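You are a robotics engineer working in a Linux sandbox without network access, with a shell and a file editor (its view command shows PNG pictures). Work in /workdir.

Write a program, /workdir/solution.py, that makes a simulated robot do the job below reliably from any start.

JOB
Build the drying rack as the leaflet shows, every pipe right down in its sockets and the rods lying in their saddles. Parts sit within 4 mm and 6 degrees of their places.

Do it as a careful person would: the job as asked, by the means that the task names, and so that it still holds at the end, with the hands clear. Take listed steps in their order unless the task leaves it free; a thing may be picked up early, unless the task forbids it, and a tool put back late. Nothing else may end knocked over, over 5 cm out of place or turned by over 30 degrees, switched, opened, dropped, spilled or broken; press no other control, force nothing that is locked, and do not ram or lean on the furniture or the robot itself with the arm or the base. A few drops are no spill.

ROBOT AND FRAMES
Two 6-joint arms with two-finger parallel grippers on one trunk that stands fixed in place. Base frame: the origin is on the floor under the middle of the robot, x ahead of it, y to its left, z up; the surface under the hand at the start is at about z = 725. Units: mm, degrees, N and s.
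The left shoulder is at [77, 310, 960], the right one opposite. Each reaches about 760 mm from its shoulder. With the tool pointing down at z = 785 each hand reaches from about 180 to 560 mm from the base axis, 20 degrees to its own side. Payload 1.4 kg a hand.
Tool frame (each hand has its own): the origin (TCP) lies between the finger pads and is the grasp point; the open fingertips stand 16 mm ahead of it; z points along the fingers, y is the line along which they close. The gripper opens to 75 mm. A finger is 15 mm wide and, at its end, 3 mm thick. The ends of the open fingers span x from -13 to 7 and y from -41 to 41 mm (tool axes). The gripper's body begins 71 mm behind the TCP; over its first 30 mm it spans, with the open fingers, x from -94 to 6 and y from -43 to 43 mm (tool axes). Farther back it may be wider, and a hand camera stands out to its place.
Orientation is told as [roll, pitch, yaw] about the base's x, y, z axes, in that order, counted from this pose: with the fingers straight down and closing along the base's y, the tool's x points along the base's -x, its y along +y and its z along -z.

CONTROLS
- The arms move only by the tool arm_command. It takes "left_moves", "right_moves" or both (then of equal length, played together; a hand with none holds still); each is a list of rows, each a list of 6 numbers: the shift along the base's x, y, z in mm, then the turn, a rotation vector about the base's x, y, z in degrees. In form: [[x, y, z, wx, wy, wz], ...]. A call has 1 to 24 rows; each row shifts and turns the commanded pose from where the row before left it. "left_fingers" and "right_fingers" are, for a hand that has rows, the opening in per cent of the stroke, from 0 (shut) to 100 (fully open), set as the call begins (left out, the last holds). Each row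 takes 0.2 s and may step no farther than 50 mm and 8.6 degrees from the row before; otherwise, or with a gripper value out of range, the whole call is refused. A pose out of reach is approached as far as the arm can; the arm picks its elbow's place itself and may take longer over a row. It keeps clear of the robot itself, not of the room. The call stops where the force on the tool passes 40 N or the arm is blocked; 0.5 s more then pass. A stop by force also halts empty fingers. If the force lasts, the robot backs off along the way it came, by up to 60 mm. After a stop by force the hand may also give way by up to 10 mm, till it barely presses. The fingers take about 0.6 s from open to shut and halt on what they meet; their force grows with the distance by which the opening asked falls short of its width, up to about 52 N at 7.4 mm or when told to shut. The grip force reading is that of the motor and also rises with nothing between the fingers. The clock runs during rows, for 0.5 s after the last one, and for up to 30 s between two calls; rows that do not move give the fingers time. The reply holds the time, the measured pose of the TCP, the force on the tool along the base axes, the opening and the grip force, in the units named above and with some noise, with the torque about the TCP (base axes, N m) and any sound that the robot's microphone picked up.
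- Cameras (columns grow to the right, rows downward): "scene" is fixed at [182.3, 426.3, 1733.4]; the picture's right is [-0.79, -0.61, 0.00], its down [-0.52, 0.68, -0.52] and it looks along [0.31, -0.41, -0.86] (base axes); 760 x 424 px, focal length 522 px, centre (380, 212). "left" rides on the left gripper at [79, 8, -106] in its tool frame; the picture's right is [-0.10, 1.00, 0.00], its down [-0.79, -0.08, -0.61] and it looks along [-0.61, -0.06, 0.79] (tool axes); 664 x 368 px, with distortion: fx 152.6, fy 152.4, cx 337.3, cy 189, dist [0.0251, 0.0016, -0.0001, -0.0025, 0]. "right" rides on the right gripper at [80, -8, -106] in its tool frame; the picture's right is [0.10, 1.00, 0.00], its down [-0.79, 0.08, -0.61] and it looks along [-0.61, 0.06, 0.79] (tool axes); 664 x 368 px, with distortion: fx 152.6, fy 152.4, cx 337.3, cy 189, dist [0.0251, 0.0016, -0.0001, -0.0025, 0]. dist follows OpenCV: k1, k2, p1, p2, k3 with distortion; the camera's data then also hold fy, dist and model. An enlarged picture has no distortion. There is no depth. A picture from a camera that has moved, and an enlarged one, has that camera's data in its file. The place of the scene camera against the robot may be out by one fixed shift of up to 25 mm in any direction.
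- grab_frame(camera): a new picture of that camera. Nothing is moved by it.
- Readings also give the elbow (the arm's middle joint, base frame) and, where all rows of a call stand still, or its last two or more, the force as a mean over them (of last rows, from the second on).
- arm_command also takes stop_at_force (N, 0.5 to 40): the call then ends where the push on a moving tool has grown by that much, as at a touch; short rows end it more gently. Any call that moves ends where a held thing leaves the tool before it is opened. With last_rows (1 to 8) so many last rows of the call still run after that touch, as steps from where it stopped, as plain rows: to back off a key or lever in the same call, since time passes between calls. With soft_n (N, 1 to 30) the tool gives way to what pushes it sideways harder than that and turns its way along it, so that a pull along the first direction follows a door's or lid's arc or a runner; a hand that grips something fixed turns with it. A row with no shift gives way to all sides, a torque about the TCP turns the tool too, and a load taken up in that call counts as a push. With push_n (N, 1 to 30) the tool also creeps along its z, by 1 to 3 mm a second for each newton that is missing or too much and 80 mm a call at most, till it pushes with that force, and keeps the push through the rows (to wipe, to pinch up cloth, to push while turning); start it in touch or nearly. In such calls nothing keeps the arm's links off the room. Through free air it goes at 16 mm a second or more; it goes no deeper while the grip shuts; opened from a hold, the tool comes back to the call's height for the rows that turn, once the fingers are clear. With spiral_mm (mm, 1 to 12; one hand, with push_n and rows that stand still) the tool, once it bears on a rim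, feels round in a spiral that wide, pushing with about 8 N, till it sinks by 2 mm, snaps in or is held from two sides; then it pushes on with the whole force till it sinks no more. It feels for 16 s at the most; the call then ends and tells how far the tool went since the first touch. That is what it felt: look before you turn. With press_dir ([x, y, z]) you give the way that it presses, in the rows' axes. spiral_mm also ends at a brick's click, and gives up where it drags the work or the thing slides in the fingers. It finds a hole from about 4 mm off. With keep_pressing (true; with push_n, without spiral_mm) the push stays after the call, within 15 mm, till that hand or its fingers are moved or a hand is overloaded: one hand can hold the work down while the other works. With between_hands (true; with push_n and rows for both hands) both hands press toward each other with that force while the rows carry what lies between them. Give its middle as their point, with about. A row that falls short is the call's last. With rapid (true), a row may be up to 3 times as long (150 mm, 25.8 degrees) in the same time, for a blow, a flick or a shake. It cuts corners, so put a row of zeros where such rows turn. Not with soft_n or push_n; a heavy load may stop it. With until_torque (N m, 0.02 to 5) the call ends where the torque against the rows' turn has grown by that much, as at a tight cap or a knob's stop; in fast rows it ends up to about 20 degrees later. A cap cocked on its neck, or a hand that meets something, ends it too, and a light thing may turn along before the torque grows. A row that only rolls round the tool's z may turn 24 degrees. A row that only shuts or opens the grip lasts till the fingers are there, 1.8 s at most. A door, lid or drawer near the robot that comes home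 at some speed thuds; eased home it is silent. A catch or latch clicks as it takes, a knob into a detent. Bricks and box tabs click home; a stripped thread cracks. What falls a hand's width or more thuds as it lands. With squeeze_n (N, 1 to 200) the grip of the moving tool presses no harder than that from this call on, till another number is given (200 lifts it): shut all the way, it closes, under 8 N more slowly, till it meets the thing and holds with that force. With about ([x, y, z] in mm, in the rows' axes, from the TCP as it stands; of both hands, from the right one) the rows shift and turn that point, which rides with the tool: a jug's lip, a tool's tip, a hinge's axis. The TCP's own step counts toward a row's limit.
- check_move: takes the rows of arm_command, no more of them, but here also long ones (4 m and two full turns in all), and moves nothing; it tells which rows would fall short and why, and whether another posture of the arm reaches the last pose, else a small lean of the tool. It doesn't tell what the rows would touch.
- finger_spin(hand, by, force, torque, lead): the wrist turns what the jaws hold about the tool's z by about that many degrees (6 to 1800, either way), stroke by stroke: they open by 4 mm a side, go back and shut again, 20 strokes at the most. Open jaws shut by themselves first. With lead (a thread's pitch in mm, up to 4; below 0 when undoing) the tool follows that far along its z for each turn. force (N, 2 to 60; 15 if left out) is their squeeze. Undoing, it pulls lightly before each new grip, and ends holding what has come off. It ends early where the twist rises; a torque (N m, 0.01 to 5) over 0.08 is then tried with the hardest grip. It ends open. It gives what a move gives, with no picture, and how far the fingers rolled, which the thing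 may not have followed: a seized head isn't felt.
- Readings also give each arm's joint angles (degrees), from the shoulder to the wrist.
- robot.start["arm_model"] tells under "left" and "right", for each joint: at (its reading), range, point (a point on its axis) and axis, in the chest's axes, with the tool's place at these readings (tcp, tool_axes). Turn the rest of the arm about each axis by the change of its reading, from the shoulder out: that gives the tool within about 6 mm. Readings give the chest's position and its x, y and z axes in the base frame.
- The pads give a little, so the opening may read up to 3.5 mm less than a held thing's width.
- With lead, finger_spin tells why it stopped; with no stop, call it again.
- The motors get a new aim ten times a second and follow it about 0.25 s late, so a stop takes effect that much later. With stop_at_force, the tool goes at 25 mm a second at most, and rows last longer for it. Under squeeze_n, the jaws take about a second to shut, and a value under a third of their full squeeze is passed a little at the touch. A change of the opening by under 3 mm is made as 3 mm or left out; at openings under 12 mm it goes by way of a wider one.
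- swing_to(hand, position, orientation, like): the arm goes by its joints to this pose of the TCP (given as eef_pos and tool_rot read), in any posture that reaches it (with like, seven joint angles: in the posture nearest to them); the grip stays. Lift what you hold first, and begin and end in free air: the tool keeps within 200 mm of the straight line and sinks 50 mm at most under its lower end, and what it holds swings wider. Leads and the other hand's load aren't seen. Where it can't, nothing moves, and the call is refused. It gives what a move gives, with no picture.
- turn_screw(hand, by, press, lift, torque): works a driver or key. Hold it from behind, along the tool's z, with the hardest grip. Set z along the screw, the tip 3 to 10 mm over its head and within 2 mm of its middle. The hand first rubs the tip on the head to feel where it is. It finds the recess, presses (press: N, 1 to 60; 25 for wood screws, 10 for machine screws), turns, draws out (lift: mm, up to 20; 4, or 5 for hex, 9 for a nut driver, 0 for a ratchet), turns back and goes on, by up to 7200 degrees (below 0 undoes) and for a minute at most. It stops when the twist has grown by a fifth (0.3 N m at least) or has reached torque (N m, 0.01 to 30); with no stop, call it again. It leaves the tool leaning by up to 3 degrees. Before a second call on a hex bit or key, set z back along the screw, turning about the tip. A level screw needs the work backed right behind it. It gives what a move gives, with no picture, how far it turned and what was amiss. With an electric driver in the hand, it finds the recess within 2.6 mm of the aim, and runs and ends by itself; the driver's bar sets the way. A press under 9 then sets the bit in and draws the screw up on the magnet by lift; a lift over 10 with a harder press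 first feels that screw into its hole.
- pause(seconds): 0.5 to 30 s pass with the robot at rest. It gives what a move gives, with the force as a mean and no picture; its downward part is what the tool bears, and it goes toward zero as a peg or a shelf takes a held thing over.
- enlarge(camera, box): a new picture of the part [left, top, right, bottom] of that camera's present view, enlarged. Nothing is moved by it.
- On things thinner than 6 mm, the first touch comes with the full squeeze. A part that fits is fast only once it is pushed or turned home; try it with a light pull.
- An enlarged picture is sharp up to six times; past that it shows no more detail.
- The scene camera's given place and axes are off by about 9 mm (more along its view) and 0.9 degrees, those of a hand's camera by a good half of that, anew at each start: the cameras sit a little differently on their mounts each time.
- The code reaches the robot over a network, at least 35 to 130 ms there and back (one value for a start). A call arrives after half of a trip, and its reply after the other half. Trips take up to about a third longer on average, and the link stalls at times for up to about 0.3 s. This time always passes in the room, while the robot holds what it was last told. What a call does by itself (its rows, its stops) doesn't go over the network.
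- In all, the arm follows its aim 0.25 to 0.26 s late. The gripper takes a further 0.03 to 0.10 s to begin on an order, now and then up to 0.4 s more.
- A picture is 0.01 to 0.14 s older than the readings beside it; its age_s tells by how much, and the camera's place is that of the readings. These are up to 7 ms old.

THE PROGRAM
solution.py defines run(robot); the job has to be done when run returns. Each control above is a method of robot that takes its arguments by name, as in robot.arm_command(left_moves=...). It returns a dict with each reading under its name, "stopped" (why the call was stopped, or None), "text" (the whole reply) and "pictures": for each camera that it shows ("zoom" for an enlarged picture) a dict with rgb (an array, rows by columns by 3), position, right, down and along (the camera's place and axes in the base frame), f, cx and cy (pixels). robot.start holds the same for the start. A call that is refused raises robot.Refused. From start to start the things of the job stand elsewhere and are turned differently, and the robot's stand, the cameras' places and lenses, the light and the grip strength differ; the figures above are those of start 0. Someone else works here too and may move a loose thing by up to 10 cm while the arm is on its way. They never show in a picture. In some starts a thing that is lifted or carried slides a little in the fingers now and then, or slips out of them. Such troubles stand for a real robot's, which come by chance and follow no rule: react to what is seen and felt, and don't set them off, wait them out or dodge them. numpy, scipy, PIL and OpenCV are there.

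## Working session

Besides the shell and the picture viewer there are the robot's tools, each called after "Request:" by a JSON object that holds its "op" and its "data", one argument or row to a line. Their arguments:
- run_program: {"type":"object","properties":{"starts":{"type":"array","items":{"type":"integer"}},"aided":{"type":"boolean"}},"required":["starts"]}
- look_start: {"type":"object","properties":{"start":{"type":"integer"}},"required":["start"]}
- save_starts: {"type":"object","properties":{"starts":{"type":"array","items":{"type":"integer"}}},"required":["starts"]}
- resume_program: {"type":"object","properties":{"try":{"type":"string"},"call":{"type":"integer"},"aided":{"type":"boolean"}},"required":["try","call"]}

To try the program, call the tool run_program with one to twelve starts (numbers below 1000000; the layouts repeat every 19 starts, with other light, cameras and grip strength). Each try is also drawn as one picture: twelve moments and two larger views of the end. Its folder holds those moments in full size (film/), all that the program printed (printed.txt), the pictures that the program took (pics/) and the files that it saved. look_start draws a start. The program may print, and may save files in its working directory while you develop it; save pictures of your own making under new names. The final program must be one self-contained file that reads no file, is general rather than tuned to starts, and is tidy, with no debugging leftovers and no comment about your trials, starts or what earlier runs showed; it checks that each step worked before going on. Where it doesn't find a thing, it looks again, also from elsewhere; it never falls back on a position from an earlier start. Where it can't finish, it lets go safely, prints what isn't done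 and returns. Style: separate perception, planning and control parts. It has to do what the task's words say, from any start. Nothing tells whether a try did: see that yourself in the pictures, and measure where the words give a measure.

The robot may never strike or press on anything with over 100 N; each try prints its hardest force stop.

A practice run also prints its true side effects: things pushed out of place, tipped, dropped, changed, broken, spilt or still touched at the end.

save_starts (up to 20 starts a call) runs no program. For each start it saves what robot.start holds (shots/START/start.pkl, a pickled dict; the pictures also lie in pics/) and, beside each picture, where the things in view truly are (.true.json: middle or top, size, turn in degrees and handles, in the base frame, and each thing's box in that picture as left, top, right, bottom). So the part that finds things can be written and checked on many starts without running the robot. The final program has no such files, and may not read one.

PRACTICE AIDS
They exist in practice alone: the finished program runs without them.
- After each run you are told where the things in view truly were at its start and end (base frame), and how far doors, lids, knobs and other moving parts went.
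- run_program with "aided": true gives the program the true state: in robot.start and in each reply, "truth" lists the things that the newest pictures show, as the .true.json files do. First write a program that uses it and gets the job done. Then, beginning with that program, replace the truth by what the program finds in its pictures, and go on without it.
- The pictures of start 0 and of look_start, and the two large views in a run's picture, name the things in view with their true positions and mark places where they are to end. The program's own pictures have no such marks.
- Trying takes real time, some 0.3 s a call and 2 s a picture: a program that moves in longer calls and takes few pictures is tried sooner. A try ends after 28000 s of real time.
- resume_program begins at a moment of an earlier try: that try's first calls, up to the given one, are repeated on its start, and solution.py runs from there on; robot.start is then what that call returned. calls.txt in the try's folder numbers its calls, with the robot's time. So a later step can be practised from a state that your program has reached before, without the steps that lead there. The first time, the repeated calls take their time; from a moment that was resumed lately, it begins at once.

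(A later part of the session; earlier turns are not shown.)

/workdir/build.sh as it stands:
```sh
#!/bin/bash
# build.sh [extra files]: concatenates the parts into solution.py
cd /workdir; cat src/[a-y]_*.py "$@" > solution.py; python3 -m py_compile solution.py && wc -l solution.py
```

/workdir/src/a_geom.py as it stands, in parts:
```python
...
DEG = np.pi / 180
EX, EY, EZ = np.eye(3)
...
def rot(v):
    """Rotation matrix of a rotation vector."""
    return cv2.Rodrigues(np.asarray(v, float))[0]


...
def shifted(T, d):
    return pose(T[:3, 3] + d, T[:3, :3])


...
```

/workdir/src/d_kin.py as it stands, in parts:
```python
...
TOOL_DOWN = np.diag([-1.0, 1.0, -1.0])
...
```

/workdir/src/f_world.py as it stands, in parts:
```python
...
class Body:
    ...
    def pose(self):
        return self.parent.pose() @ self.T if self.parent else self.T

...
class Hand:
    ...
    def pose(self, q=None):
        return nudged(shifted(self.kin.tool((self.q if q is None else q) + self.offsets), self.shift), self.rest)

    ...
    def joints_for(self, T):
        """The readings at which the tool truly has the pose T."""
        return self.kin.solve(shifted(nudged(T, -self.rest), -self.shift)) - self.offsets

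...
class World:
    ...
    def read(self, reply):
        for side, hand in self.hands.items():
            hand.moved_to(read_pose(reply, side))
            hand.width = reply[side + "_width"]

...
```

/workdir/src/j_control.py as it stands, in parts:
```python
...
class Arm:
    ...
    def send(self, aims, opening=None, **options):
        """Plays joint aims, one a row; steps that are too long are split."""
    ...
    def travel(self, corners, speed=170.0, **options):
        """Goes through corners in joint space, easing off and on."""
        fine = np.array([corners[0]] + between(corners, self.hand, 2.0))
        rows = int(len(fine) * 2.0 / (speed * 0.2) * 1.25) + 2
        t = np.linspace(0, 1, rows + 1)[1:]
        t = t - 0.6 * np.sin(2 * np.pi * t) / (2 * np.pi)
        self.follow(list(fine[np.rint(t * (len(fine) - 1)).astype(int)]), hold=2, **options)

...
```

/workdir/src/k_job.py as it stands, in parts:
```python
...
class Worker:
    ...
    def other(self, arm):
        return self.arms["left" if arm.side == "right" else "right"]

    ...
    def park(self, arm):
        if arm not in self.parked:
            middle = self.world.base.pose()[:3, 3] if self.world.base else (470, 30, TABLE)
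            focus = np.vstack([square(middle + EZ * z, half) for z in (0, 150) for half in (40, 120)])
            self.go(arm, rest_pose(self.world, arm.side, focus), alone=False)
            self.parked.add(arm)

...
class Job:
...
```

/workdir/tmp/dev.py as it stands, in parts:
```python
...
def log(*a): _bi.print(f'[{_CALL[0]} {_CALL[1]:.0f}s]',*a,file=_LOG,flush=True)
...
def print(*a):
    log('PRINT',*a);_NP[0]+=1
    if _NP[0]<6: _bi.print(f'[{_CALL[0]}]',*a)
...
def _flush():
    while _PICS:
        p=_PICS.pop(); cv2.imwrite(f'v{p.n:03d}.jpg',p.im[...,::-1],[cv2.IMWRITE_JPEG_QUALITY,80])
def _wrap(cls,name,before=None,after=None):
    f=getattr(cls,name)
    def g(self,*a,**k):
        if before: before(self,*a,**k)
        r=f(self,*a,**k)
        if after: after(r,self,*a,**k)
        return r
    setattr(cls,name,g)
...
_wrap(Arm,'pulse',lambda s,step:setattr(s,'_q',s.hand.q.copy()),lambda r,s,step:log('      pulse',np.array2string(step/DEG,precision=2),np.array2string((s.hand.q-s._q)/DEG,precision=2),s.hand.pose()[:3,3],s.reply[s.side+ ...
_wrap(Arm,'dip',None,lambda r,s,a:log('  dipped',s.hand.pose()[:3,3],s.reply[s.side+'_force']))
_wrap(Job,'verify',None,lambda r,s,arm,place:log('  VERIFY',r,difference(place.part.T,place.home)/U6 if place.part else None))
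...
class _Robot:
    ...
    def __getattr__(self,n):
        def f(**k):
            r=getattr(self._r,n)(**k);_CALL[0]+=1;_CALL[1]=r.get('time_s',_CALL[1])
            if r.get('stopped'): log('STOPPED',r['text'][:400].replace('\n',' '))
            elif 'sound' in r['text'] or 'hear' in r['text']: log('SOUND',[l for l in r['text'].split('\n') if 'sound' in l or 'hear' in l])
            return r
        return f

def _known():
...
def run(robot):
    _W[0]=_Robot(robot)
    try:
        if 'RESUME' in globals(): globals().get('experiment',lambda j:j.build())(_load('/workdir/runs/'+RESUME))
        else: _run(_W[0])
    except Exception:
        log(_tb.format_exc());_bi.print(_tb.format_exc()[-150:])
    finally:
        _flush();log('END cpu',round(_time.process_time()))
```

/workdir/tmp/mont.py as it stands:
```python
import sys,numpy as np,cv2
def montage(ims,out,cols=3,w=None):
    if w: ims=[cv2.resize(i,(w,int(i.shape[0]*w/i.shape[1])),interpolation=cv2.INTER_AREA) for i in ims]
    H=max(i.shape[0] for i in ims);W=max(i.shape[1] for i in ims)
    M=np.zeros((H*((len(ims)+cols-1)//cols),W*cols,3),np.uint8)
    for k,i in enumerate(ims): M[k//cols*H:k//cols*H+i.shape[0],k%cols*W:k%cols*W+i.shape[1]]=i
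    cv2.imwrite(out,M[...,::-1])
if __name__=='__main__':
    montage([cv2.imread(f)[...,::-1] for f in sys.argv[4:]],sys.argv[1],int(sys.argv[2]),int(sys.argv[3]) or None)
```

View /workdir/runs/015_start1/film.png

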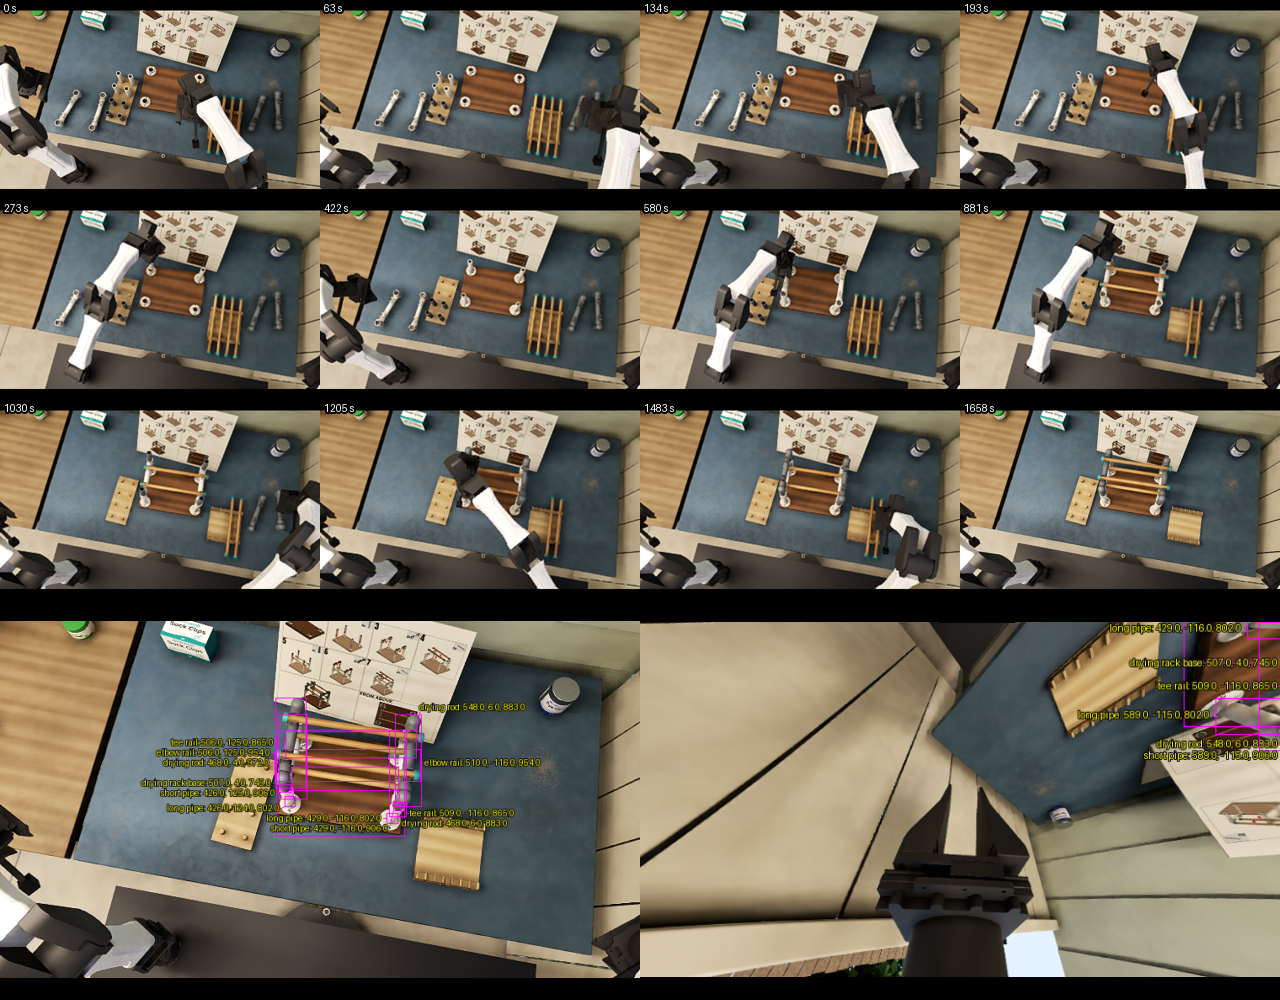

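```bash
cd /workdir && cp -r src bak/src4; for s in 1 9; do grep -E "INSERT|  -> |PRINT|END" runs/015_start$s/log.txt | awk '/INSERT/{printf "\n%s %s %s %s %s:",$1,$2,$4,$5,$6;next} /->/{printf " %s",$4;next} {printf " %s",$0}'; done; echo; grep -E "INSERT|pulse|trim|LOWER|  -> " runs/015_start3/log.txt | cut -c1-170 | sed -n '7,50p'
```

```text
[65 187s] right long pipe: True
[95 240s] left long pipe: True
[146 311s] left long pipe: True
[198 388s] left long pipe: True
[223 432s] left tee rail: False True
[285 527s] left tee rail: True
[336 604s] right rod [: True
[389 684s] right rod [: True
[415 724s] right short pipe: False False True
[479 819s] left short pipe: False True
[549 922s] left short pipe: True
[585 979s] left short pipe: True
[612 1030s] right elbow rail: False True
[693 1146s] right elbow rail: False False False False False False True
[931 1488s] right rod [: True
[982 1565s] right rod [: False True [1045 1658s] END cpu 162
[34 102s] left long pipe: True
[73 157s] left long pipe: False True
[104 198s] left long pipe: True
[132 247s] left long pipe: False True
[167 304s] left tee rail: False False False False False False False [386 607s] PRINT trouble: the part did not go in
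[387 610s] left tee rail: False False False False True
[561 858s] left tee rail: True
[614 937s] right rod [: True
[665 1013s] right rod [: True
[699 1070s] left short pipe: False False False [775 1172s] PRINT trouble: a joint could not be seen
[776 1175s] left short pipe: [798 1202s] PRINT trouble: a joint could not be seen
[799 1205s] left short pipe: [821 1232s] PRINT trouble: a joint could not be seen [823 1241s] END cpu 128
[80 238s]       pulse [ 0.   -0.37  0.   -0.13  0.17 -0.26] [ 0.   -0.93  1.49 -0.87  0.06 -0.32] [ 470.3 -123.8  822.8] [-1.2, 0.0, -0.7]
[81 240s]       pulse [ 0.   -0.16  0.   -0.33  0.1   0.  ] [-0.04 -0.    0.26 -0.45 -0.04 -0.02] [ 471.  -124.1  822. ] [1.2, -0.2, -0.4]
[82 241s]       pulse [ 0.   -0.27  0.   -0.08  0.   -0.11] [ 0.01 -0.68  1.25 -0.86 -0.08 -0.06] [ 470.5 -124.1  822.7] [-0.2, -0.6, 0.2]
[83 243s]       pulse [ 0.   -0.18  0.   -0.15  0.12  0.  ] [ 0.07  0.26  0.12 -0.37 -0.02 -0.02] [ 470.3 -124.9  820. ] [0.0, 0.1, -1.3]
[83 243s]   trim 1.4 -> 3.3 in 8
[85 244s]       pulse [ 0.   -0.56  0.    0.    0.    0.26] [-0.02 -0.58  0.37 -0.12 -0.12  0.38] [ 470.5 -123.7  822.8] [1.9, -1.3, -0.7]
[86 246s]       pulse [ 0.   -0.18  0.   -0.16  0.1   0.  ] [ 0.07 -0.42  1.15 -0.94  0.16 -0.01] [ 470.1 -123.7  821.7] [-1.0, 1.6, 0.1]
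[87 247s]       pulse [ 0.   -0.29  0.   -0.09  0.12  0.  ] [ 0.04  0.06  0.15 -0.13  0.23  0.02] [ 470.2 -123.3  820.4] [2.3, -1.8, -0.3]
[88 249s]       pulse [ 0.   -0.42  0.   -0.08  0.    0.  ] [-0.04 -0.32  0.2  -0.38 -0.07 -0.01] [ 471.3 -124.1  823. ] [0.4, 0.8, 0.0]
[89 250s]       pulse [ 0.   -0.2   0.    0.13  0.    0.16] [-0.02 -0.27  0.55 -0.18  0.01  0.15] [ 470.6 -123.2  822.7] [-0.5, 0.3, -0.2]
[90 252s]       pulse [ 0.   -0.19  0.   -0.1   0.    0.19] [ 0.   -0.35  0.93 -0.57 -0.04  0.25] [ 469.6 -122.7  821.6] [0.6, -0.5, -0.6]
[91 253s]       pulse [ 0.   -0.27  0.   -0.25  0.   -0.18] [ 0.03 -0.34  0.82 -0.58  0.04 -0.22] [ 469.2 -122.3  821.2] [1.3, -2.3, 0.2]
[92 255s]       pulse [ 0.   -0.31  0.   -0.31  0.   -0.1 ] [ 0.05 -0.3   0.36 -0.56  0.02 -0.02] [ 469.9 -123.6  822.9] [-0.7, 1.0, -0.8]
[92 255s]   trim 2.6 -> 2.5 in 8
[94 256s]       pulse [ 0.   -0.23  0.   -0.13  0.    0.71] [-0.06  0.02  0.45 -0.42 -0.07  0.85] [ 470.  -122.3  820.2] [2.0, -1.6, 0.7]
[95 258s]       pulse [ 0.   -0.44  0.   -0.06  0.    0.17] [-0.   -0.22  0.17 -0.05  0.05  0.09] [ 470.  -122.2  821.4] [2.0, -1.7, 0.0]
[96 259s]       pulse [ 0.   -0.3   0.   -0.15  0.    0.23] [-0.03 -0.18  0.36 -0.27 -0.01  0.15] [ 470.  -122.1  821.5] [0.0, -0.7, -0.8]
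[97 261s]       pulse [ 0.   -0.29  0.   -0.16  0.    0.26] [-0.04  0.01 -0.14 -0.07 -0.07  0.23] [ 470.6 -122.7  822.3] [1.2, -0.3, -0.3]
[98 262s]       pulse [ 0.   -0.24  0.    0.    0.    0.15] [ 0.09  0.   -0.01 -0.    0.1   0.15] [ 470.1 -123.2  822.3] [-0.9, -0.1, 0.2]
[99 264s]       pulse [ 0.   -0.24  0.    0.    0.12  0.  ] [ 0.03 -0.12  0.18 -0.17  0.16 -0.05] [ 470.3 -123.2  822.7] [-0.1, -0.5, -0.5]
[100 265s]       pulse [ 0.   -0.21  0.    0.05  0.   -0.14] [-0.07 -0.26  0.11  0.06 -0.06 -0.22] [ 470.8 -122.6  824.6] [0.0, -0.4, -1.2]
[101 266s]       pulse [ 0.    0.    0.   -0.09  0.    0.48] [-0.01  0.02 -0.05  0.03 -0.03  0.41] [ 470.6 -122.9  824.6] [-1.0, 0.3, -0.9]
[101 266s]   trim 3.0 -> 2.5 in 8
[101 266s]   LOWER lean 31 [ 1.1 -0.9  5.4] [-6.6  0.1  0.2]
[102 268s]   -> False [ 0.1 -0.  -1.8] [-0.9, 0.4, 1.4]
[107 274s]       pulse [ 0.   -0.76  0.    0.16  0.    0.06] [ 0.08 -1.06  1.36 -0.47  0.05  0.08] [ 470.1 -123.5  820.9] [-0.4, 0.7, -0.7]
[108 276s]       pulse [ 0.   -0.37  0.   -0.32  0.1  -0.2 ] [-0.03 -0.72  1.4  -1.18 -0.01 -0.25] [ 470.7 -123.6  821.7] [0.9, 0.5, -0.3]
[109 277s]       pulse [ 0.   -0.31  0.   -0.17  0.   -0.11] [ 0.02 -0.52  0.74 -0.73  0.06 -0.13] [ 471.5 -124.2  823.6] [-0.1, 0.5, 0.4]
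[110 278s]       pulse [ 0.   -0.15  0.    0.    0.    0.  ] [ 0.01 -0.03  0.61 -0.27 -0.01  0.08] [ 470.3 -123.3  820.8] [1.1, -2.2, -0.6]
[111 280s]       pulse [ 0.   -0.4   0.   -0.17  0.   -0.2 ] [ 0.01 -0.44  0.93 -0.69 -0.02 -0.15] [ 470.1 -123.2  820.8] [1.1, -0.6, 0.1]
[112 281s]       pulse [ 0.   -0.39  0.   -0.17  0.   -0.17] [-0.02 -0.61  0.92 -0.91 -0.02 -0.06] [ 471.  -123.8  822.8] [0.0, 1.2, -0.1]
[113 283s]       pulse [ 0.   -0.22  0.    0.    0.    0.  ] [-0.02 -0.02  0.6  -0.48 -0.   -0.03] [ 470.7 -123.1  820.2] [1.9, -1.0, -0.8]
[114 284s]       pulse [ 0.   -0.47  0.    0.04  0.    0.18] [ 0.03 -0.63  0.66 -0.33 -0.    0.21] [ 470.2 -123.4  823.1] [0.4, -0.7, -0.1]
[114 284s]   trim 3.2 -> 2.2 in 8
[116 286s]       pulse [ 0.   -0.26  0.   -0.21  0.    0.22] [-0.06 -0.31  0.46 -0.62 -0.09  0.3 ] [ 471.  -123.3  823.4] [1.1, -1.5, 0.0]
[117 287s]       pulse [ 0.   -0.16  0.    0.    0.    0.17] [ 0.04 -0.14  0.22 -0.08  0.02  0.03] [ 470.6 -123.3  823.6] [1.4, -0.3, -0.2]
[118 289s]       pulse [ 0.    0.    0.   -0.05  0.   -0.11] [-0.04  0.02 -0.05  0.02 -0.02 -0.03] [ 470.9 -123.1  823.6] [0.2, -1.2, -0.2]
[119 290s]       pulse [ 0.    0.    0.   -0.04  0.    0.17] [ 0.06  0.03 -0.04  0.01 -0.    0.3 ] [ 470.3 -123.7  823.5] [1.6, -0.6, -0.4]
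[120 292s]       pulse [ 0.   -0.15  0.    0.    0.12 -0.24] [ 0.05  0.01  0.38 -0.1   0.14 -0.31] [ 469.5 -122.6  821.4] [1.9, -1.8, -1.1]
[121 293s]       pulse [ 0.   -0.32  0.   -0.2   0.1   0.  ] [ 0.02 -0.47  0.73 -0.77  0.11 -0.04] [ 470.2 -123.2  823. ] [-0.8, 1.1, -1.1]
[122 295s]       pulse [ 0.   -0.2   0.    0.    0.   -0.09] [-0.01  0.02  0.7  -0.72 -0.02 -0.18] [ 470.1 -122.8  819.8] [1.2, -2.2, 0.1]
[123 296s]       pulse [ 0.   -0.53  0.    0.15  0.    0.12] [-0.03 -0.39  0.77 -0.58 -0.08  0.07] [ 470.  -122.5  820. ] [1.2, -2.0, 0.1]
[123 296s]   trim 2.8 -> 3.2 in 8
[125 298s]       pulse [ 0.   -0.56  0.    0.    0.    0.71] [-0.04 -0.5   0.39 -0.29 -0.11  0.71] [ 470.2 -122.5  822.3] [-0.5, -0.3, -0.4]
```

```bash
cd /workdir && cat > tmp/exp7.py <<'E'
def _run(robot):
    job=Job(robot);W=job.worker;out=[];rng=np.random.default_rng(1)
    for arm in W.arms.values():
        sg=-1 if arm.side=='left' else 1
        for reach,lean,turn,roll in ((300,0,10,0),(450,0,20,0),(550,30,30,0),(630,48,40,0),(430,25,25,70)):
            R=rot(EZ*sg*turn*DEG)
            T=pose(arm.kin.points[0]*(1,1,0)+R@(reach,0,950),R@rot(EZ*roll*DEG)@rot(-EY*lean*DEG)@TOOL_DOWN)
            W.park(W.other(arm));W.parked.discard(arm)
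            arm.travel([arm.hand.q,arm.hand.joints_for(T)])
            q0=arm.hand.q.copy();A=np.array([1.2,3,3,3,2.5,2.5])*DEG*(1,1,-1,1,1,1);rec=[]
            for s in (1,-1,1,-1):
                arm.send(list(np.linspace(arm.aim,q0+s*A,6)[1:])+[q0+s*A]*2);rec.append((np.sign(s*A),arm.aim-arm.hand.q))
            up=np.nanmean([np.where(s>0,e,np.nan) for s,e in rec],0);dn=np.nanmean([np.where(s<0,e,np.nan) for s,e in rec],0)
            c,h=(up+dn)/2,(up-dn)/2;res=[]
            for mode in range(4):
                for k in range(3):
                    t=q0+rng.normal(size=6)*0.5*DEG
                    amp=[np.linspace(2.2,1,10),np.linspace(3,1,18),np.repeat(np.linspace(1.8,0.9,8),2),np.repeat(np.linspace(1.6,0.8,7),3)][mode]
                    sign=(-1.)**(np.arange(len(amp))//[1,1,2,3][mode])
                    arm.send([t+c+s*a*h*(1,1,-1,1,1,1) for s,a in zip(sign,amp)]+[t+c]*2);res.append(arm.hand.q-t)
            out.append(dict(side=arm.side,q=q0,rec=rec,up=up,dn=dn,res=res,reach=reach))
        arm.travel([arm.hand.q,arm.hand.joints_for(pose(arm.kin.points[0]*(1,1,0)+(280,0,1030),TOOL_DOWN))])
    pickle.dump(out,open('band.pkl','wb'))
E
./build.sh tmp/dev.py tmp/exp7.py
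```

```text
2053 solution.py
```

Request:
{"op": "run_program", "data": {
  "starts": [2,3,9,14]
}}

```text
start 2: the program ran to its end; ended at 633 s after 174 calls; force stops 0; side effects: none; picture: runs/016_start2/film.png
truly, at the start (base frame, mm): drying rack base middle [471.0, 25.0, 745.0], turned -3.0 degrees; long pipe middle [521.0, 297.0, 794.0], turned -73.0 degrees; long pipe middle [537.0, 243.0, 794.0], turned -73.0 degrees; long pipe middle [578.0, 315.0, 794.0], turned -73.0 degrees; long pipe middle [595.0, 261.0, 794.0], turned -73.0 degrees; tee rail middle [440.0, 412.0, 750.0], turned -86.0 degrees; drying rod middle [474.0, -141.0, 748.0], turned 3.0 degrees; tee rail middle [434.0, 533.0, 750.0], turned -123.0 degrees; drying rod middle [476.0, -181.0, 748.0], turned 3.0 degrees; short pipe middle [406.0, 261.0, 779.0], turned -73.0 degrees; short pipe middle [423.0, 208.0, 779.0], turned -73.0 degrees; short pipe middle [464.0, 279.0, 779.0], turned -73.0 degrees; short pipe middle [480.0, 225.0, 779.0], turned -73.0 degrees; elbow rail middle [438.0, -325.0, 750.0], turned -93.0 degrees; drying rod middle [478.0, -221.0, 748.0], turned 3.0 degrees; elbow rail middle [528.0, -407.0, 750.0], turned -95.0 degrees
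truly, at the end (base frame, mm): drying rack base middle [471.0, 25.0, 745.0], turned -3.0 degrees; long pipe middle [521.0, 297.0, 794.0], turned -73.0 degrees; long pipe middle [537.0, 243.0, 794.0], turned -73.0 degrees; long pipe middle [578.0, 315.0, 794.0], turned -73.0 degrees; long pipe middle [595.0, 261.0, 794.0], turned -73.0 degrees; tee rail middle [440.0, 412.0, 750.0], turned -86.0 degrees; drying rod middle [474.0, -141.0, 748.0], turned 3.0 degrees; tee rail middle [434.0, 533.0, 750.0], turned -123.0 degrees; drying rod middle [476.0, -181.0, 748.0], turned 3.0 degrees; short pipe middle [406.0, 261.0, 779.0], turned -73.0 degrees; short pipe middle [423.0, 208.0, 779.0], turned -73.0 degrees; short pipe middle [464.0, 279.0, 779.0], turned -73.0 degrees; short pipe middle [480.0, 225.0, 779.0], turned -73.0 degrees; elbow rail middle [438.0, -325.0, 750.0], turned -93.0 degrees; drying rod middle [478.0, -221.0, 748.0], turned 3.0 degrees; elbow rail middle [528.0, -407.0, 750.0], turned -95.0 degrees

start 3: the program ran to its end; ended at 324 s after 88 calls; force stops 0; side effects: none; picture: runs/016_start3/film.png
truly, at the start (base frame, mm): drying rack base middle [391.0, -11.0, 745.0], turned -89.0 degrees; long pipe middle [417.0, 242.0, 794.0], turned -93.0 degrees; long pipe middle [414.0, 186.0, 794.0], turned -93.0 degrees; long pipe middle [477.0, 239.0, 794.0], turned -93.0 degrees; long pipe middle [474.0, 183.0, 794.0], turned -93.0 degrees; tee rail middle [418.0, 325.0, 750.0], turned -96.0 degrees; drying rod middle [415.0, -200.0, 748.0], turned 0.0 degrees; tee rail middle [471.0, 435.0, 750.0], turned -89.0 degrees; drying rod middle [415.0, -240.0, 748.0], turned 0.0 degrees; short pipe middle [297.0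, 249.0, 779.0], turned -93.0 degrees; short pipe middle [294.0, 193.0, 779.0], turned -93.0 degrees; short pipe middle [357.0, 246.0, 779.0], turned -93.0 degrees; short pipe middle [354.0, 190.0, 779.0], turned -93.0 degrees; elbow rail middle [398.0, -391.0, 750.0], turned -89.0 degrees; drying rod middle [415.0, -280.0, 748.0], turned 0.0 degrees; elbow rail middle [380.0, -488.0, 750.0], turned -64.0 degrees
truly, at the end (base frame, mm): drying rack base middle [391.0, -11.0, 745.0], turned -89.0 degrees; long pipe middle [417.0, 242.0, 794.0], turned -93.0 degrees; long pipe middle [414.0, 186.0, 794.0], turned -93.0 degrees; long pipe middle [477.0, 239.0, 794.0], turned -93.0 degrees; long pipe middle [474.0, 183.0, 794.0], turned -93.0 degrees; tee rail middle [418.0, 325.0, 750.0], turned -96.0 degrees; drying rod middle [415.0, -200.0, 748.0], turned 0.0 degrees; tee rail middle [471.0, 435.0, 750.0], turned -89.0 degrees; drying rod middle [415.0, -240.0, 748.0], turned 0.0 degrees; short pipe middle [297.0, 249.0, 779.0], turned -93.0 degrees; short pipe middle [294.0, 193.0, 779.0], turned -93.0 degrees; short pipe middle [357.0, 246.0, 779.0], turned -93.0 degrees; short pipe middle [354.0, 190.0, 779.0], turned -93.0 degrees; elbow rail middle [398.0, -391.0, 750.0], turned -89.0 degrees; drying rod middle [415.0, -280.0, 748.0], turned 0.0 degrees; elbow rail middle [380.0, -488.0, 750.0], turned -64.0 degrees
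^^^^^^^^^^^^^^^^^^^^^^^^^^^^^^^^^
  File "solution.py", line 1663, in go
    raise Failed("the arm fell short")
<run_path>.Failed: the arm fell short

start 9: the program ran to its end; ended at 321 s after 88 calls; force stops 0; side effects: none; picture: runs/016_start9/film.png
truly, at the start (base frame, mm): drying rack base middle [483.0, 98.0, 745.0], turned -80.0 degrees; long pipe middle [480.0, 388.0, 794.0], turned -88.0 degrees; long pipe middle [482.0, 332.0, 794.0], turned -88.0 degrees; long pipe middle [540.0, 390.0, 794.0], turned -88.0 degrees; long pipe middle [542.0, 334.0, 794.0], turned -88.0 degrees; tee rail middle [258.0, 374.0, 750.0], turned 9.0 degrees; drying rod middle [480.0, -102.0, 748.0], turned 0.0 degrees; tee rail middle [472.0, 465.0, 750.0], turned 83.0 degrees; drying rod middle [480.0, -142.0, 748.0], turned 0.0 degrees; short pipe middle [360.0, 383.0, 779.0], turned -88.0 degrees; short pipe middle [362.0, 327.0, 779.0], turned -88.0 degrees; short pipe middle [420.0, 386.0, 779.0], turned -88.0 degrees; short pipe middle [422.0, 330.0, 779.0], turned -88.0 degrees; elbow rail middle [471.0, -312.0, 750.0], turned 63.0 degrees; drying rod middle [480.0, -182.0, 748.0], turned 0.0 degrees; elbow rail middle [485.0, -433.0, 750.0], turned -75.0 degrees
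truly, at the end (base frame, mm): drying rack base middle [483.0, 98.0, 745.0], turned -80.0 degrees; long pipe middle [480.0, 388.0, 794.0], turned -88.0 degrees; long pipe middle [482.0, 332.0, 794.0], turned -88.0 degrees; long pipe middle [540.0, 390.0, 794.0], turned -88.0 degrees; long pipe middle [542.0, 334.0, 794.0], turned -88.0 degrees; tee rail middle [258.0, 374.0, 750.0], turned 9.0 degrees; drying rod middle [480.0, -102.0, 748.0], turned 0.0 degrees; tee rail middle [472.0, 465.0, 750.0], turned 83.0 degrees; drying rod middle [480.0, -142.0, 748.0], turned 0.0 degrees; short pipe middle [360.0, 383.0, 779.0], turned -88.0 degrees; short pipe middle [362.0, 327.0, 779.0], turned -88.0 degrees; short pipe middle [420.0, 386.0, 779.0], turned -88.0 degrees; short pipe middle [422.0, 330.0, 779.0], turned -88.0 degrees; elbow rail middle [471.0, -312.0, 750.0], turned 63.0 degrees; drying rod middle [480.0, -182.0, 748.0], turned 0.0 degrees; elbow rail middle [485.0, -433.0, 750.0], turned -75.0 degrees
^^^^^^^^^^^^^^^^^^^^^^^^^^^^^^^^^
  File "solution.py", line 1663, in go
    raise Failed("the arm fell short")
<run_path>.Failed: the arm fell short

start 14: the program ran to its end; ended at 323 s after 88 calls; force stops 0; side effects: none; picture: runs/016_start14/film.png
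truly, at the start (base frame, mm): drying rack base middle [374.0, 30.0, 745.0], turned -16.0 degrees; long pipe middle [390.0, 318.0, 794.0], turned -74.0 degrees; long pipe middle [406.0, 264.0, 794.0], turned -74.0 degrees; long pipe middle [448.0, 335.0, 794.0], turned -74.0 degrees; long pipe middle [463.0, 281.0, 794.0], turned -74.0 degrees; tee rail middle [316.0, 541.0, 750.0], turned -76.0 degrees; drying rod middle [359.0, -154.0, 748.0], turned -1.0 degrees; tee rail middle [274.0, 447.0, 750.0], turned 81.0 degrees; drying rod middle [359.0, -194.0, 748.0], turned -1.0 degrees; short pipe middle [275.0, 284.0, 779.0], turned -74.0 degrees; short pipe middle [291.0, 230.0, 779.0], turned -74.0 degrees; short pipe middle [332.0, 301.0, 779.0], turned -74.0 degrees; short pipe middle [348.0, 247.0, 779.0], turned -74.0 degrees; elbow rail middle [332.0, -351.0, 750.0], turned -90.0 degrees; drying rod middle [358.0, -234.0, 748.0], turned -1.0 degrees; elbow rail middle [424.0, -447.0, 750.0], turned 55.0 degrees
truly, at the end (base frame, mm): drying rack base middle [374.0, 30.0, 745.0], turned -16.0 degrees; long pipe middle [390.0, 318.0, 794.0], turned -74.0 degrees; long pipe middle [406.0, 264.0, 794.0], turned -74.0 degrees; long pipe middle [448.0, 335.0, 794.0], turned -74.0 degrees; long pipe middle [463.0, 281.0, 794.0], turned -74.0 degrees; tee rail middle [316.0, 541.0, 750.0], turned -76.0 degrees; drying rod middle [359.0, -154.0, 748.0], turned -1.0 degrees; tee rail middle [274.0, 447.0, 750.0], turned 81.0 degrees; drying rod middle [359.0, -194.0, 748.0], turned -1.0 degrees; short pipe middle [275.0, 284.0, 779.0], turned -74.0 degrees; short pipe middle [291.0, 230.0, 779.0], turned -74.0 degrees; short pipe middle [332.0, 301.0, 779.0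], turned -74.0 degrees; short pipe middle [348.0, 247.0, 779.0], turned -74.0 degrees; elbow rail middle [332.0, -351.0, 750.0], turned -90.0 degrees; drying rod middle [358.0, -234.0, 748.0], turned -1.0 degrees; elbow rail middle [424.0, -447.0, 750.0], turned 55.0 degrees
^^^^^^^^^^^^^^^^^^^^^^^^^^^^^^^^^
  File "solution.py", line 1663, in go
    raise Failed("the arm fell short")
<run_path>.Failed: the arm fell short
```

```bash
cd /workdir; tail -n 22 runs/016_start3/log.txt | cut -c1-150; tail -3 runs/016_start3/calls.txt; cd tmp; cat > an10.py <<'E'
import pickle,numpy as np,glob,sys
np.set_printoptions(precision=2,suppress=True,linewidth=220);D=np.pi/180
for f in sorted(glob.glob(f'/workdir/runs/{sys.argv[1]}_start*/band.pkl')):
    o=pickle.load(open(f,'rb'));print(f)
    for r in o: print(r['side'][0],r['reach'],'mid',(r['up']+r['dn'])/2/D,'half',(r['up']-r['dn'])/2/D)
    R=np.array([r['res'] for r in o]).reshape(len(o),4,3,6)/D
    for m in range(4): print('dither',m,'rms',np.sqrt((R[:,m]**2).mean((0,1))),'sd',np.sqrt(R[:,m].var(1,ddof=1).mean(0)))
E
python3 an10.py 016
```

```text
[88 324s] Traceback (most recent call last):
  File "solution.py", line 2026, in run
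    else: _run(_W[0])
          ~~~~^^^^^^^
  File "solution.py", line 2038, in _run
    W.park(W.other(arm));W.parked.discard(arm)
    ~~~~~~^^^^^^^^^^^^^^
  File "solution.py", line 1669, in park
    self.go(arm, rest_pose(self.world, arm.side, focus), alone=False)
    ~~~~~~~^^^^^^^^^^^^^^^^^^^^^^^^^^^^^^^^^^^^^^^^^^^^^^^^^^^^^^^^^^
  File "solution.py", line 1663, in go
    raise Failed("the arm fell short")
<run_path>.Failed: the arm fell short

[88 324s] END cpu 3
86 317.4 s arm_command
87 320.4 s arm_command
88 324.2 s arm_command
/workdir/runs/016_start2/band.pkl
l 300 mid [-0.   -0.1  -0.15 -0.02 -0.1   0.07] half [0.28 1.09 0.86 0.66 0.53 0.5 ]
l 450 mid [  4.84   9.05 -11.57   2.26   0.62   1.34] half [-0.04  1.45  1.99  1.39  0.3   0.36]
l 550 mid [  3.77   9.21 -11.03   1.46   2.37  -0.24] half [-0.09  1.26  1.89  1.84  0.06  0.44]
l 630 mid [  2.56  10.25 -12.77   2.19   2.38  -1.87] half [-0.07  1.14  1.64  1.63  0.14  0.45]
l 430 mid [ 4.26  8.93 -7.65  0.65  0.67  1.38] half [-0.    0.89  1.43  1.55  0.42  0.58]
r 300 mid [ 0.04 -0.18 -0.03 -0.16  0.13  0.04] half [0.32 1.14 0.89 0.51 0.73 0.57]
r 450 mid [  4.73   9.47 -11.71   1.71   0.56   0.56] half [-0.06  1.43  1.87  1.31  0.48  0.32]
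r 550 mid [  3.55   9.89 -11.81   1.45   2.25  -1.  ] half [-0.04  1.16  1.79  1.6   0.39  0.51]
r 630 mid [  2.2   10.69 -13.17   1.64   2.12  -2.61] half [0.02 1.12 1.79 1.66 0.55 0.5 ]
r 430 mid [ 4.86  5.75 -3.64 -5.24  0.61  1.41] half [-0.11  0.96  1.4   1.39  0.54  0.06]
dither 0 rms [0.44 2.73 4.86 2.73 0.33 0.52] sd [0.16 0.32 0.26 0.17 0.31 0.21]
dither 1 rms [0.49 2.54 4.82 2.71 0.28 0.57] sd [0.13 0.26 0.2  0.14 0.17 0.1 ]
dither 2 rms [0.49 2.38 4.72 2.69 0.29 0.63] sd [0.14 0.21 0.34 0.2  0.18 0.1 ]
dither 3 rms [0.45 2.45 4.65 2.55 0.28 0.59] sd [0.12 0.22 0.32 0.22 0.15 0.1 ]
```

View /workdir/runs/016_start3/film.png

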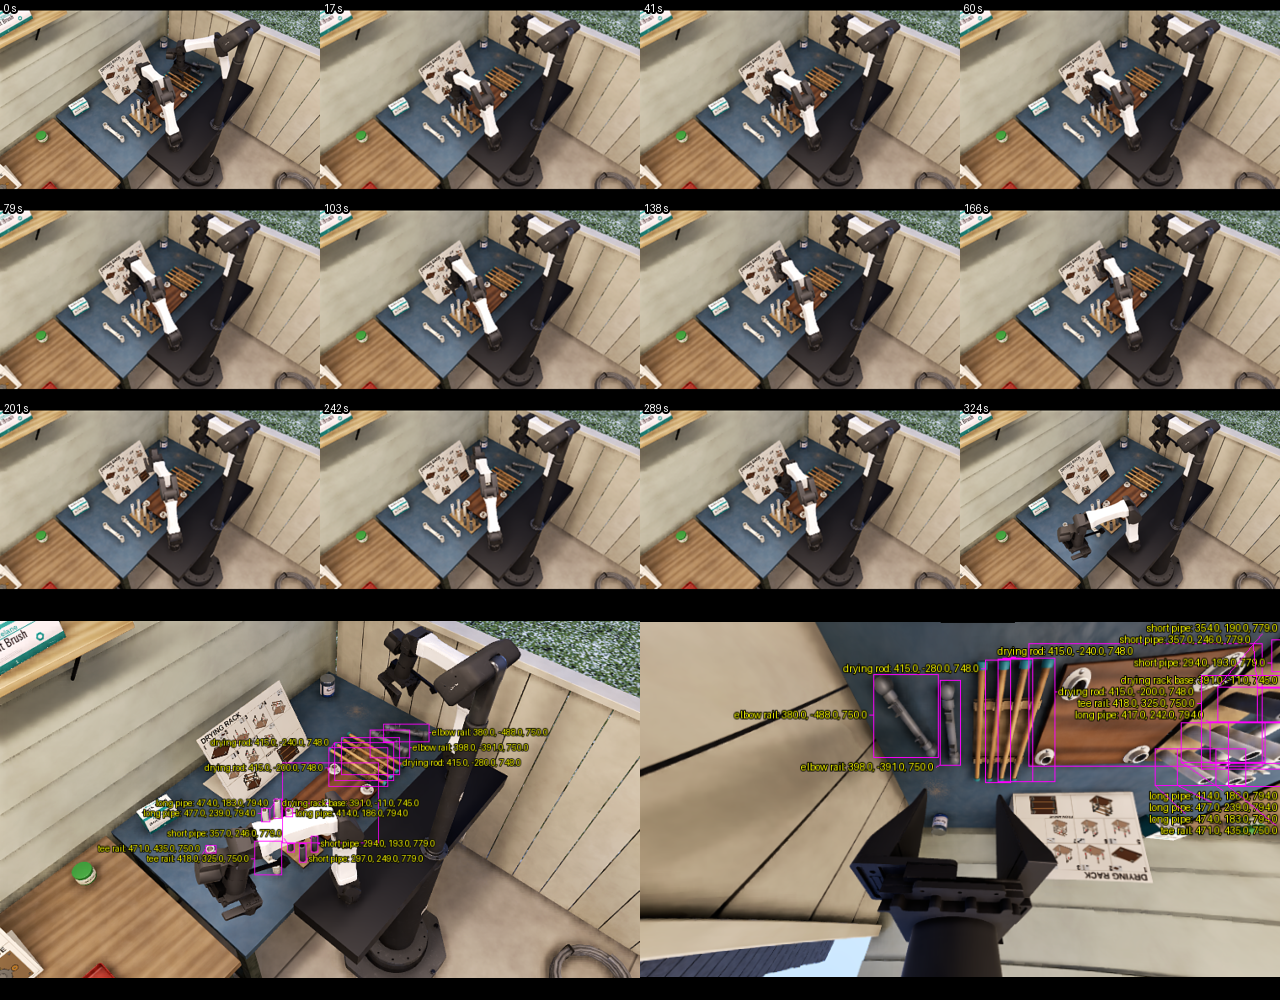

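```bash
cd /workdir/tmp; cat > an11.py <<'E'
import pickle,numpy as np
np.set_printoptions(precision=2,suppress=True,linewidth=220);D=np.pi/180
o=pickle.load(open('/workdir/runs/016_start2/band.pkl','rb'))
for k in (0,1,5): print(o[k]['q']/D);print(np.array(o[k]['res'])/D)
E
python3 an11.py; head -24 ../runs/016_start2/calls.txt | awk '{printf "%s:%s ",$1,$2}'; cat ../runs/016_start2/log.txt | head
```

```text
[10.01 15.84 93.3  70.45 89.7   0.32]
[[-0.24 -0.51  0.44 -0.36 -0.25 -0.29]
 [ 0.17  0.06 -0.18 -0.21  0.18  0.03]
 [-0.01  0.1   0.22 -0.19 -0.02  0.17]
 [ 0.05  0.13 -0.14 -0.01 -0.04  0.15]
 [ 0.03  0.17  0.11 -0.13 -0.1  -0.03]
 [-0.07  0.08 -0.04 -0.01 -0.02  0.15]
 [-0.11  0.08  0.09 -0.19 -0.09  0.08]
 [ 0.1   0.11  0.03  0.03  0.08  0.12]
 [ 0.02  0.04  0.21 -0.14  0.03  0.16]
 [-0.06  0.23 -0.28  0.04 -0.08  0.14]
 [-0.07  0.12 -0.16  0.14  0.    0.09]
 [-0.15  0.03  0.1  -0.12 -0.01  0.02]]
[15.91 42.84 49.24 87.21 90.09 -0.08]
[[ 0.65 -3.66  7.28 -3.87 -0.03  0.38]
 [ 0.38 -3.16  6.76 -3.66  0.32  0.52]
 [ 0.3  -3.68  7.64 -4.18 -0.01  0.41]
 [ 0.32 -3.65  7.25 -3.96 -0.14  0.68]
 [ 0.6  -3.59  7.31 -3.9   0.24  0.4 ]
 [ 0.54 -3.87  7.16 -4.03  0.24  0.73]
 [ 0.27 -3.61  7.42 -3.97  0.02  0.62]
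 [ 0.7  -3.73  6.99 -3.75  0.23  0.48]
 [ 0.32 -3.93  6.77 -3.75 -0.27  0.68]
 [ 0.66 -3.17  6.74 -3.69 -0.01  0.56]
 [ 0.41 -3.64  7.11 -3.9  -0.04  0.68]
 [ 0.3  -3.5   6.88 -3.7   0.04  0.53]]
[10.13 16.26 93.58 70.36 89.6   0.22]
[[-0.08 -0.3   0.25 -0.37 -0.22 -0.04]
 [-0.01  0.24  0.18 -0.41 -0.16  0.29]
 [ 0.29 -0.08 -0.04 -0.06  0.35  0.11]
 [ 0.21  0.09  0.15 -0.42  0.18  0.28]
 [ 0.14 -0.1   0.31 -0.44  0.11  0.17]
 [-0.05 -0.03  0.05 -0.22  0.1   0.03]
 [ 0.07 -0.09  0.2  -0.16 -0.01  0.04]
 [ 0.03 -0.05  0.37 -0.4   0.02  0.1 ]
 [ 0.23 -0.07  0.2  -0.28  0.2   0.18]
 [ 0.19 -0.17  0.32 -0.24  0.04  0.14]
 [ 0.18 -0.26  0.5  -0.38  0.04  0.28]
 [ 0.19 -0.02 -0.   -0.22  0.16  0.14]]
1:3.2 2:6.8 3:8.8 4:10.8 5:12.8 6:14.7 7:17.7 8:20.7 9:23.7 10:28.3 11:32.9 12:37.5 13:41.7 14:45.9 15:50.1 16:55.3 17:60.5 18:65.7 19:67.5 20:69.4 21:71.4 22:73.4 23:75.4 24:78.6 [174 633s] END cpu 4
```

```bash
cd /workdir
python3 - <<'E'
p='tmp/dev.py';s=open(p).read()
s=s.replace("_wrap(Arm,'dip'","""_MOT=[]
_wrap(Arm,'take',None,lambda r,s,reply:_MOT.append(np.r_[_CALL[0],s.side=='left',s.aim,s.hand.q,reply[s.side+'_force'],reply[s.side+'_torque'],reply.get(s.side+'_mean force',[np.nan]*3)]))
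_wrap(Arm,'dip'""",1)
s=s.replace("_flush();log('END cpu'","np.save('mot.npy',np.array(_MOT));_flush();log('END cpu'")
s=s.replace("""            if r.get('stopped'): log""","""            for l in r['text'].split('\\n'):
                if l and n=='arm_command' and not l.startswith(('time_s','left_','right_','chest','left joints allow','right joints allow')): log('TEXT',l[:200])
            if r.get('stopped'): log""")
open(p,'w').write(s)
E
ls runs/015_start3/*.pkl; sed -n '/SURVEYED/,/\[83 /p' runs/015_start3/log.txt | cut -c1-170; cd runs/015_start3; python3 ../../tmp/mont.py ../../tmp/m.png 2 664 v025.jpg v026.jpg v028.jpg v029.jpg v030.jpg v032.jpg
```

```text
runs/015_start3/s290.pkl
runs/015_start3/s509.pkl
runs/015_start3/s60.pkl
runs/015_start3/s70.pkl
runs/015_start3/s703.pkl
[60 202s] SURVEYED [('base', 17, 394, -10, 725), ('rod#8', 9, 418, -239, 749), ('rod#9', 9, 418, -199, 749), ('rod#10', 10, 418, -319, 749), ('rod#11', 10, 418, -279, 749
[60 202s] PICK left long pipe#18 [418.8 243.3 794.6] lean 30 grip [-3. -0.  1.]
[64 214s]    v31 l f407 long pipe#18 s0.81 w0.63 n161 sh0.92 z1.2 d[-1.4  0.5  0.6 -0.1 -0.3 -0. ]
[66 216s]    v32 l f376 long pipe#18 s0.63 w0.50 n163 sh0.90 z0.9 d[-0.2  0.3 -0.5 -0.  -0.   0. ]
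[67 218s]   trim 0.7 -> 0.7 in 0
[70 222s]    v33 l f414 long pipe#18 s0.83 w0.76 n56 sh0.34 z1.4 d[ 0.1 -1.   0.8 -1.8 -0.1  0. ]
[70 222s]   picked w 20.2 [-6.3  0.  -0. ]
[70 222s] INSERT left long pipe [-120.   -80.    77.5] [ 475.4 -128.5  802.5]
[73 229s]    v34 l f284 base s0.78 w0.75 n118 sh0.24 z2.4 d[ 1.2 -2.7  1.6 -0.4 -0.   0.3]
[73 229s]    v34 l f284 long pipe#18 s0.92 w0.82 n38 sh0.34 z0.6 d[ 0.3 -0.2  0.1 -0.4 -0.4 -0. ]
[75 231s]    v35 l f291 base s0.76 w0.75 n121 sh0.21 z1.2 d[ 0.5 -0.1  0.5 -0.1 -0.   0. ]
[75 231s]    v35 l f291 long pipe#18 s0.95 w0.95 n38 sh0.33 z0.4 d[ 0.1 -0.1 -0.1 -0.1 -0.1 -0. ]
[76 233s]       pulse [ 0.    0.    0.    0.07  0.1  -0.24] [ 0.04  0.06 -0.05  0.18  0.05 -0.3 ] [ 471.9 -125.2  824.5] [0.7, -1.1, -0.3]
[77 234s]       pulse [ 0.    0.    0.   -0.06  0.13  0.  ] [ 0.02 -0.05  0.95 -0.6   0.04  0.  ] [ 470.8 -124.2  820.4] [-2.3, 1.6, 0.2]
[78 235s]       pulse [ 0.   -0.42  0.   -0.13  0.1  -0.17] [-0.02 -0.27  0.38 -0.32 -0.03 -0.18] [ 471.2 -124.2  821.3] [0.3, -1.3, 0.2]
[79 237s]       pulse [ 0.   -0.34  0.   -0.09  0.   -0.23] [ 0.09 -0.15  0.39 -0.25  0.05 -0.09] [ 470.4 -124.5  820.9] [1.0, -0.9, 0.2]
[80 238s]       pulse [ 0.   -0.37  0.   -0.13  0.17 -0.26] [ 0.   -0.93  1.49 -0.87  0.06 -0.32] [ 470.3 -123.8  822.8] [-1.2, 0.0, -0.7]
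[81 240s]       pulse [ 0.   -0.16  0.   -0.33  0.1   0.  ] [-0.04 -0.    0.26 -0.45 -0.04 -0.02] [ 471.  -124.1  822. ] [1.2, -0.2, -0.4]
[82 241s]       pulse [ 0.   -0.27  0.   -0.08  0.   -0.11] [ 0.01 -0.68  1.25 -0.86 -0.08 -0.06] [ 470.5 -124.1  822.7] [-0.2, -0.6, 0.2]
[83 243s]       pulse [ 0.   -0.18  0.   -0.15  0.12  0.  ] [ 0.07  0.26  0.12 -0.37 -0.02 -0.02] [ 470.3 -124.9  820. ] [0.0, 0.1, -1.3]
```

View /workdir/tmp/m.png

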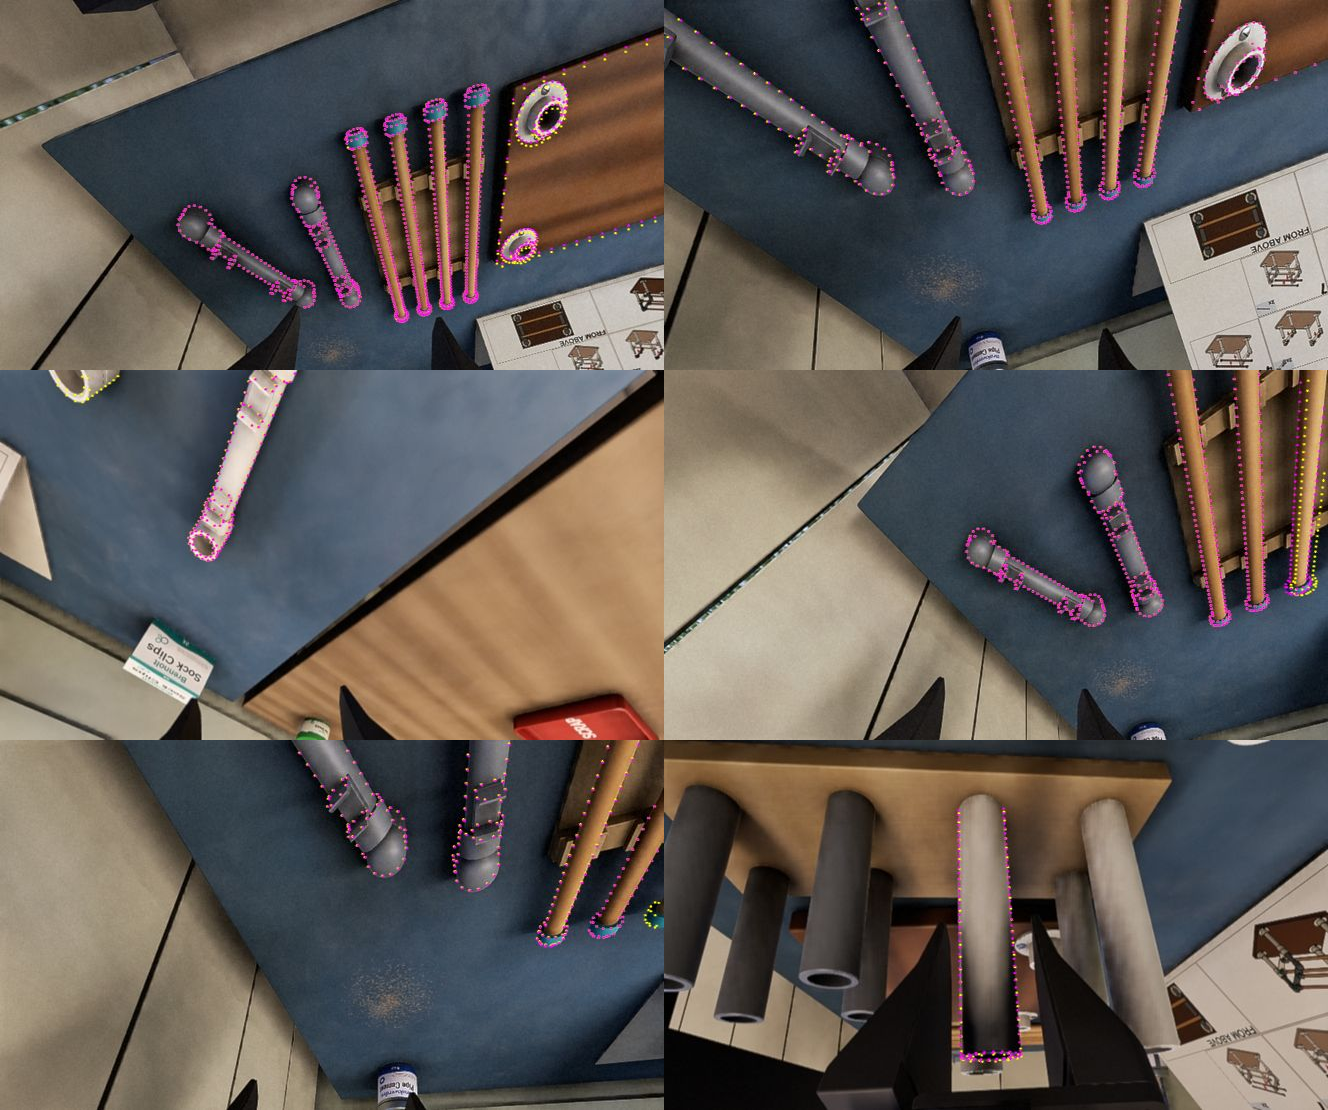

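```bash
cd /workdir && cat > tmp/exp8.py <<'E'
RESUME='015_start3/s70.pkl'
def experiment(job):
    W=job.worker;arm=W.arms['left'];out=[]
    for reach in (450,520,560,580,595,603,560,450):
        R=rot(-EZ*40*DEG)
        T=pose(arm.kin.points[0]*(1,1,0)+R@(reach,0,880),R@rot(-EY*30*DEG)@TOOL_DOWN)
        if not out: arm.travel([arm.hand.q,arm.hand.joints_for(shifted(arm.hand.pose(),EZ*110)),arm.hand.joints_for(shifted(T,EZ*60))])
        arm.travel([arm.hand.q,arm.hand.joints_for(T)])
        q0=arm.hand.joints_for(T);A=np.array([1.2,3,3,3,2.5,2.5])*DEG*(1,1,-1,1,1,1);rec=[]
        for s in (1,-1,1,-1):
            arm.send(list(np.linspace(arm.aim,q0+s*A,6)[1:])+[q0+s*A]*2);rec.append((np.sign(s*A),arm.aim-arm.hand.q))
        up=np.nanmean([np.where(s>0,e,np.nan) for s,e in rec],0);dn=np.nanmean([np.where(s<0,e,np.nan) for s,e in rec],0)
        f=lambda x:np.array2string(x/DEG,precision=2)
        log(reach,'q',q0/DEG,'read',(np.array(arm.reply['left_joint angles'])[arm.kin.used]-arm.hand.q/DEG).round(2),'mid',f((up+dn)/2),'half',f((up-dn)/2))
E
./build.sh tmp/dev.py tmp/exp8.py
```

```text
2048 solution.py
```

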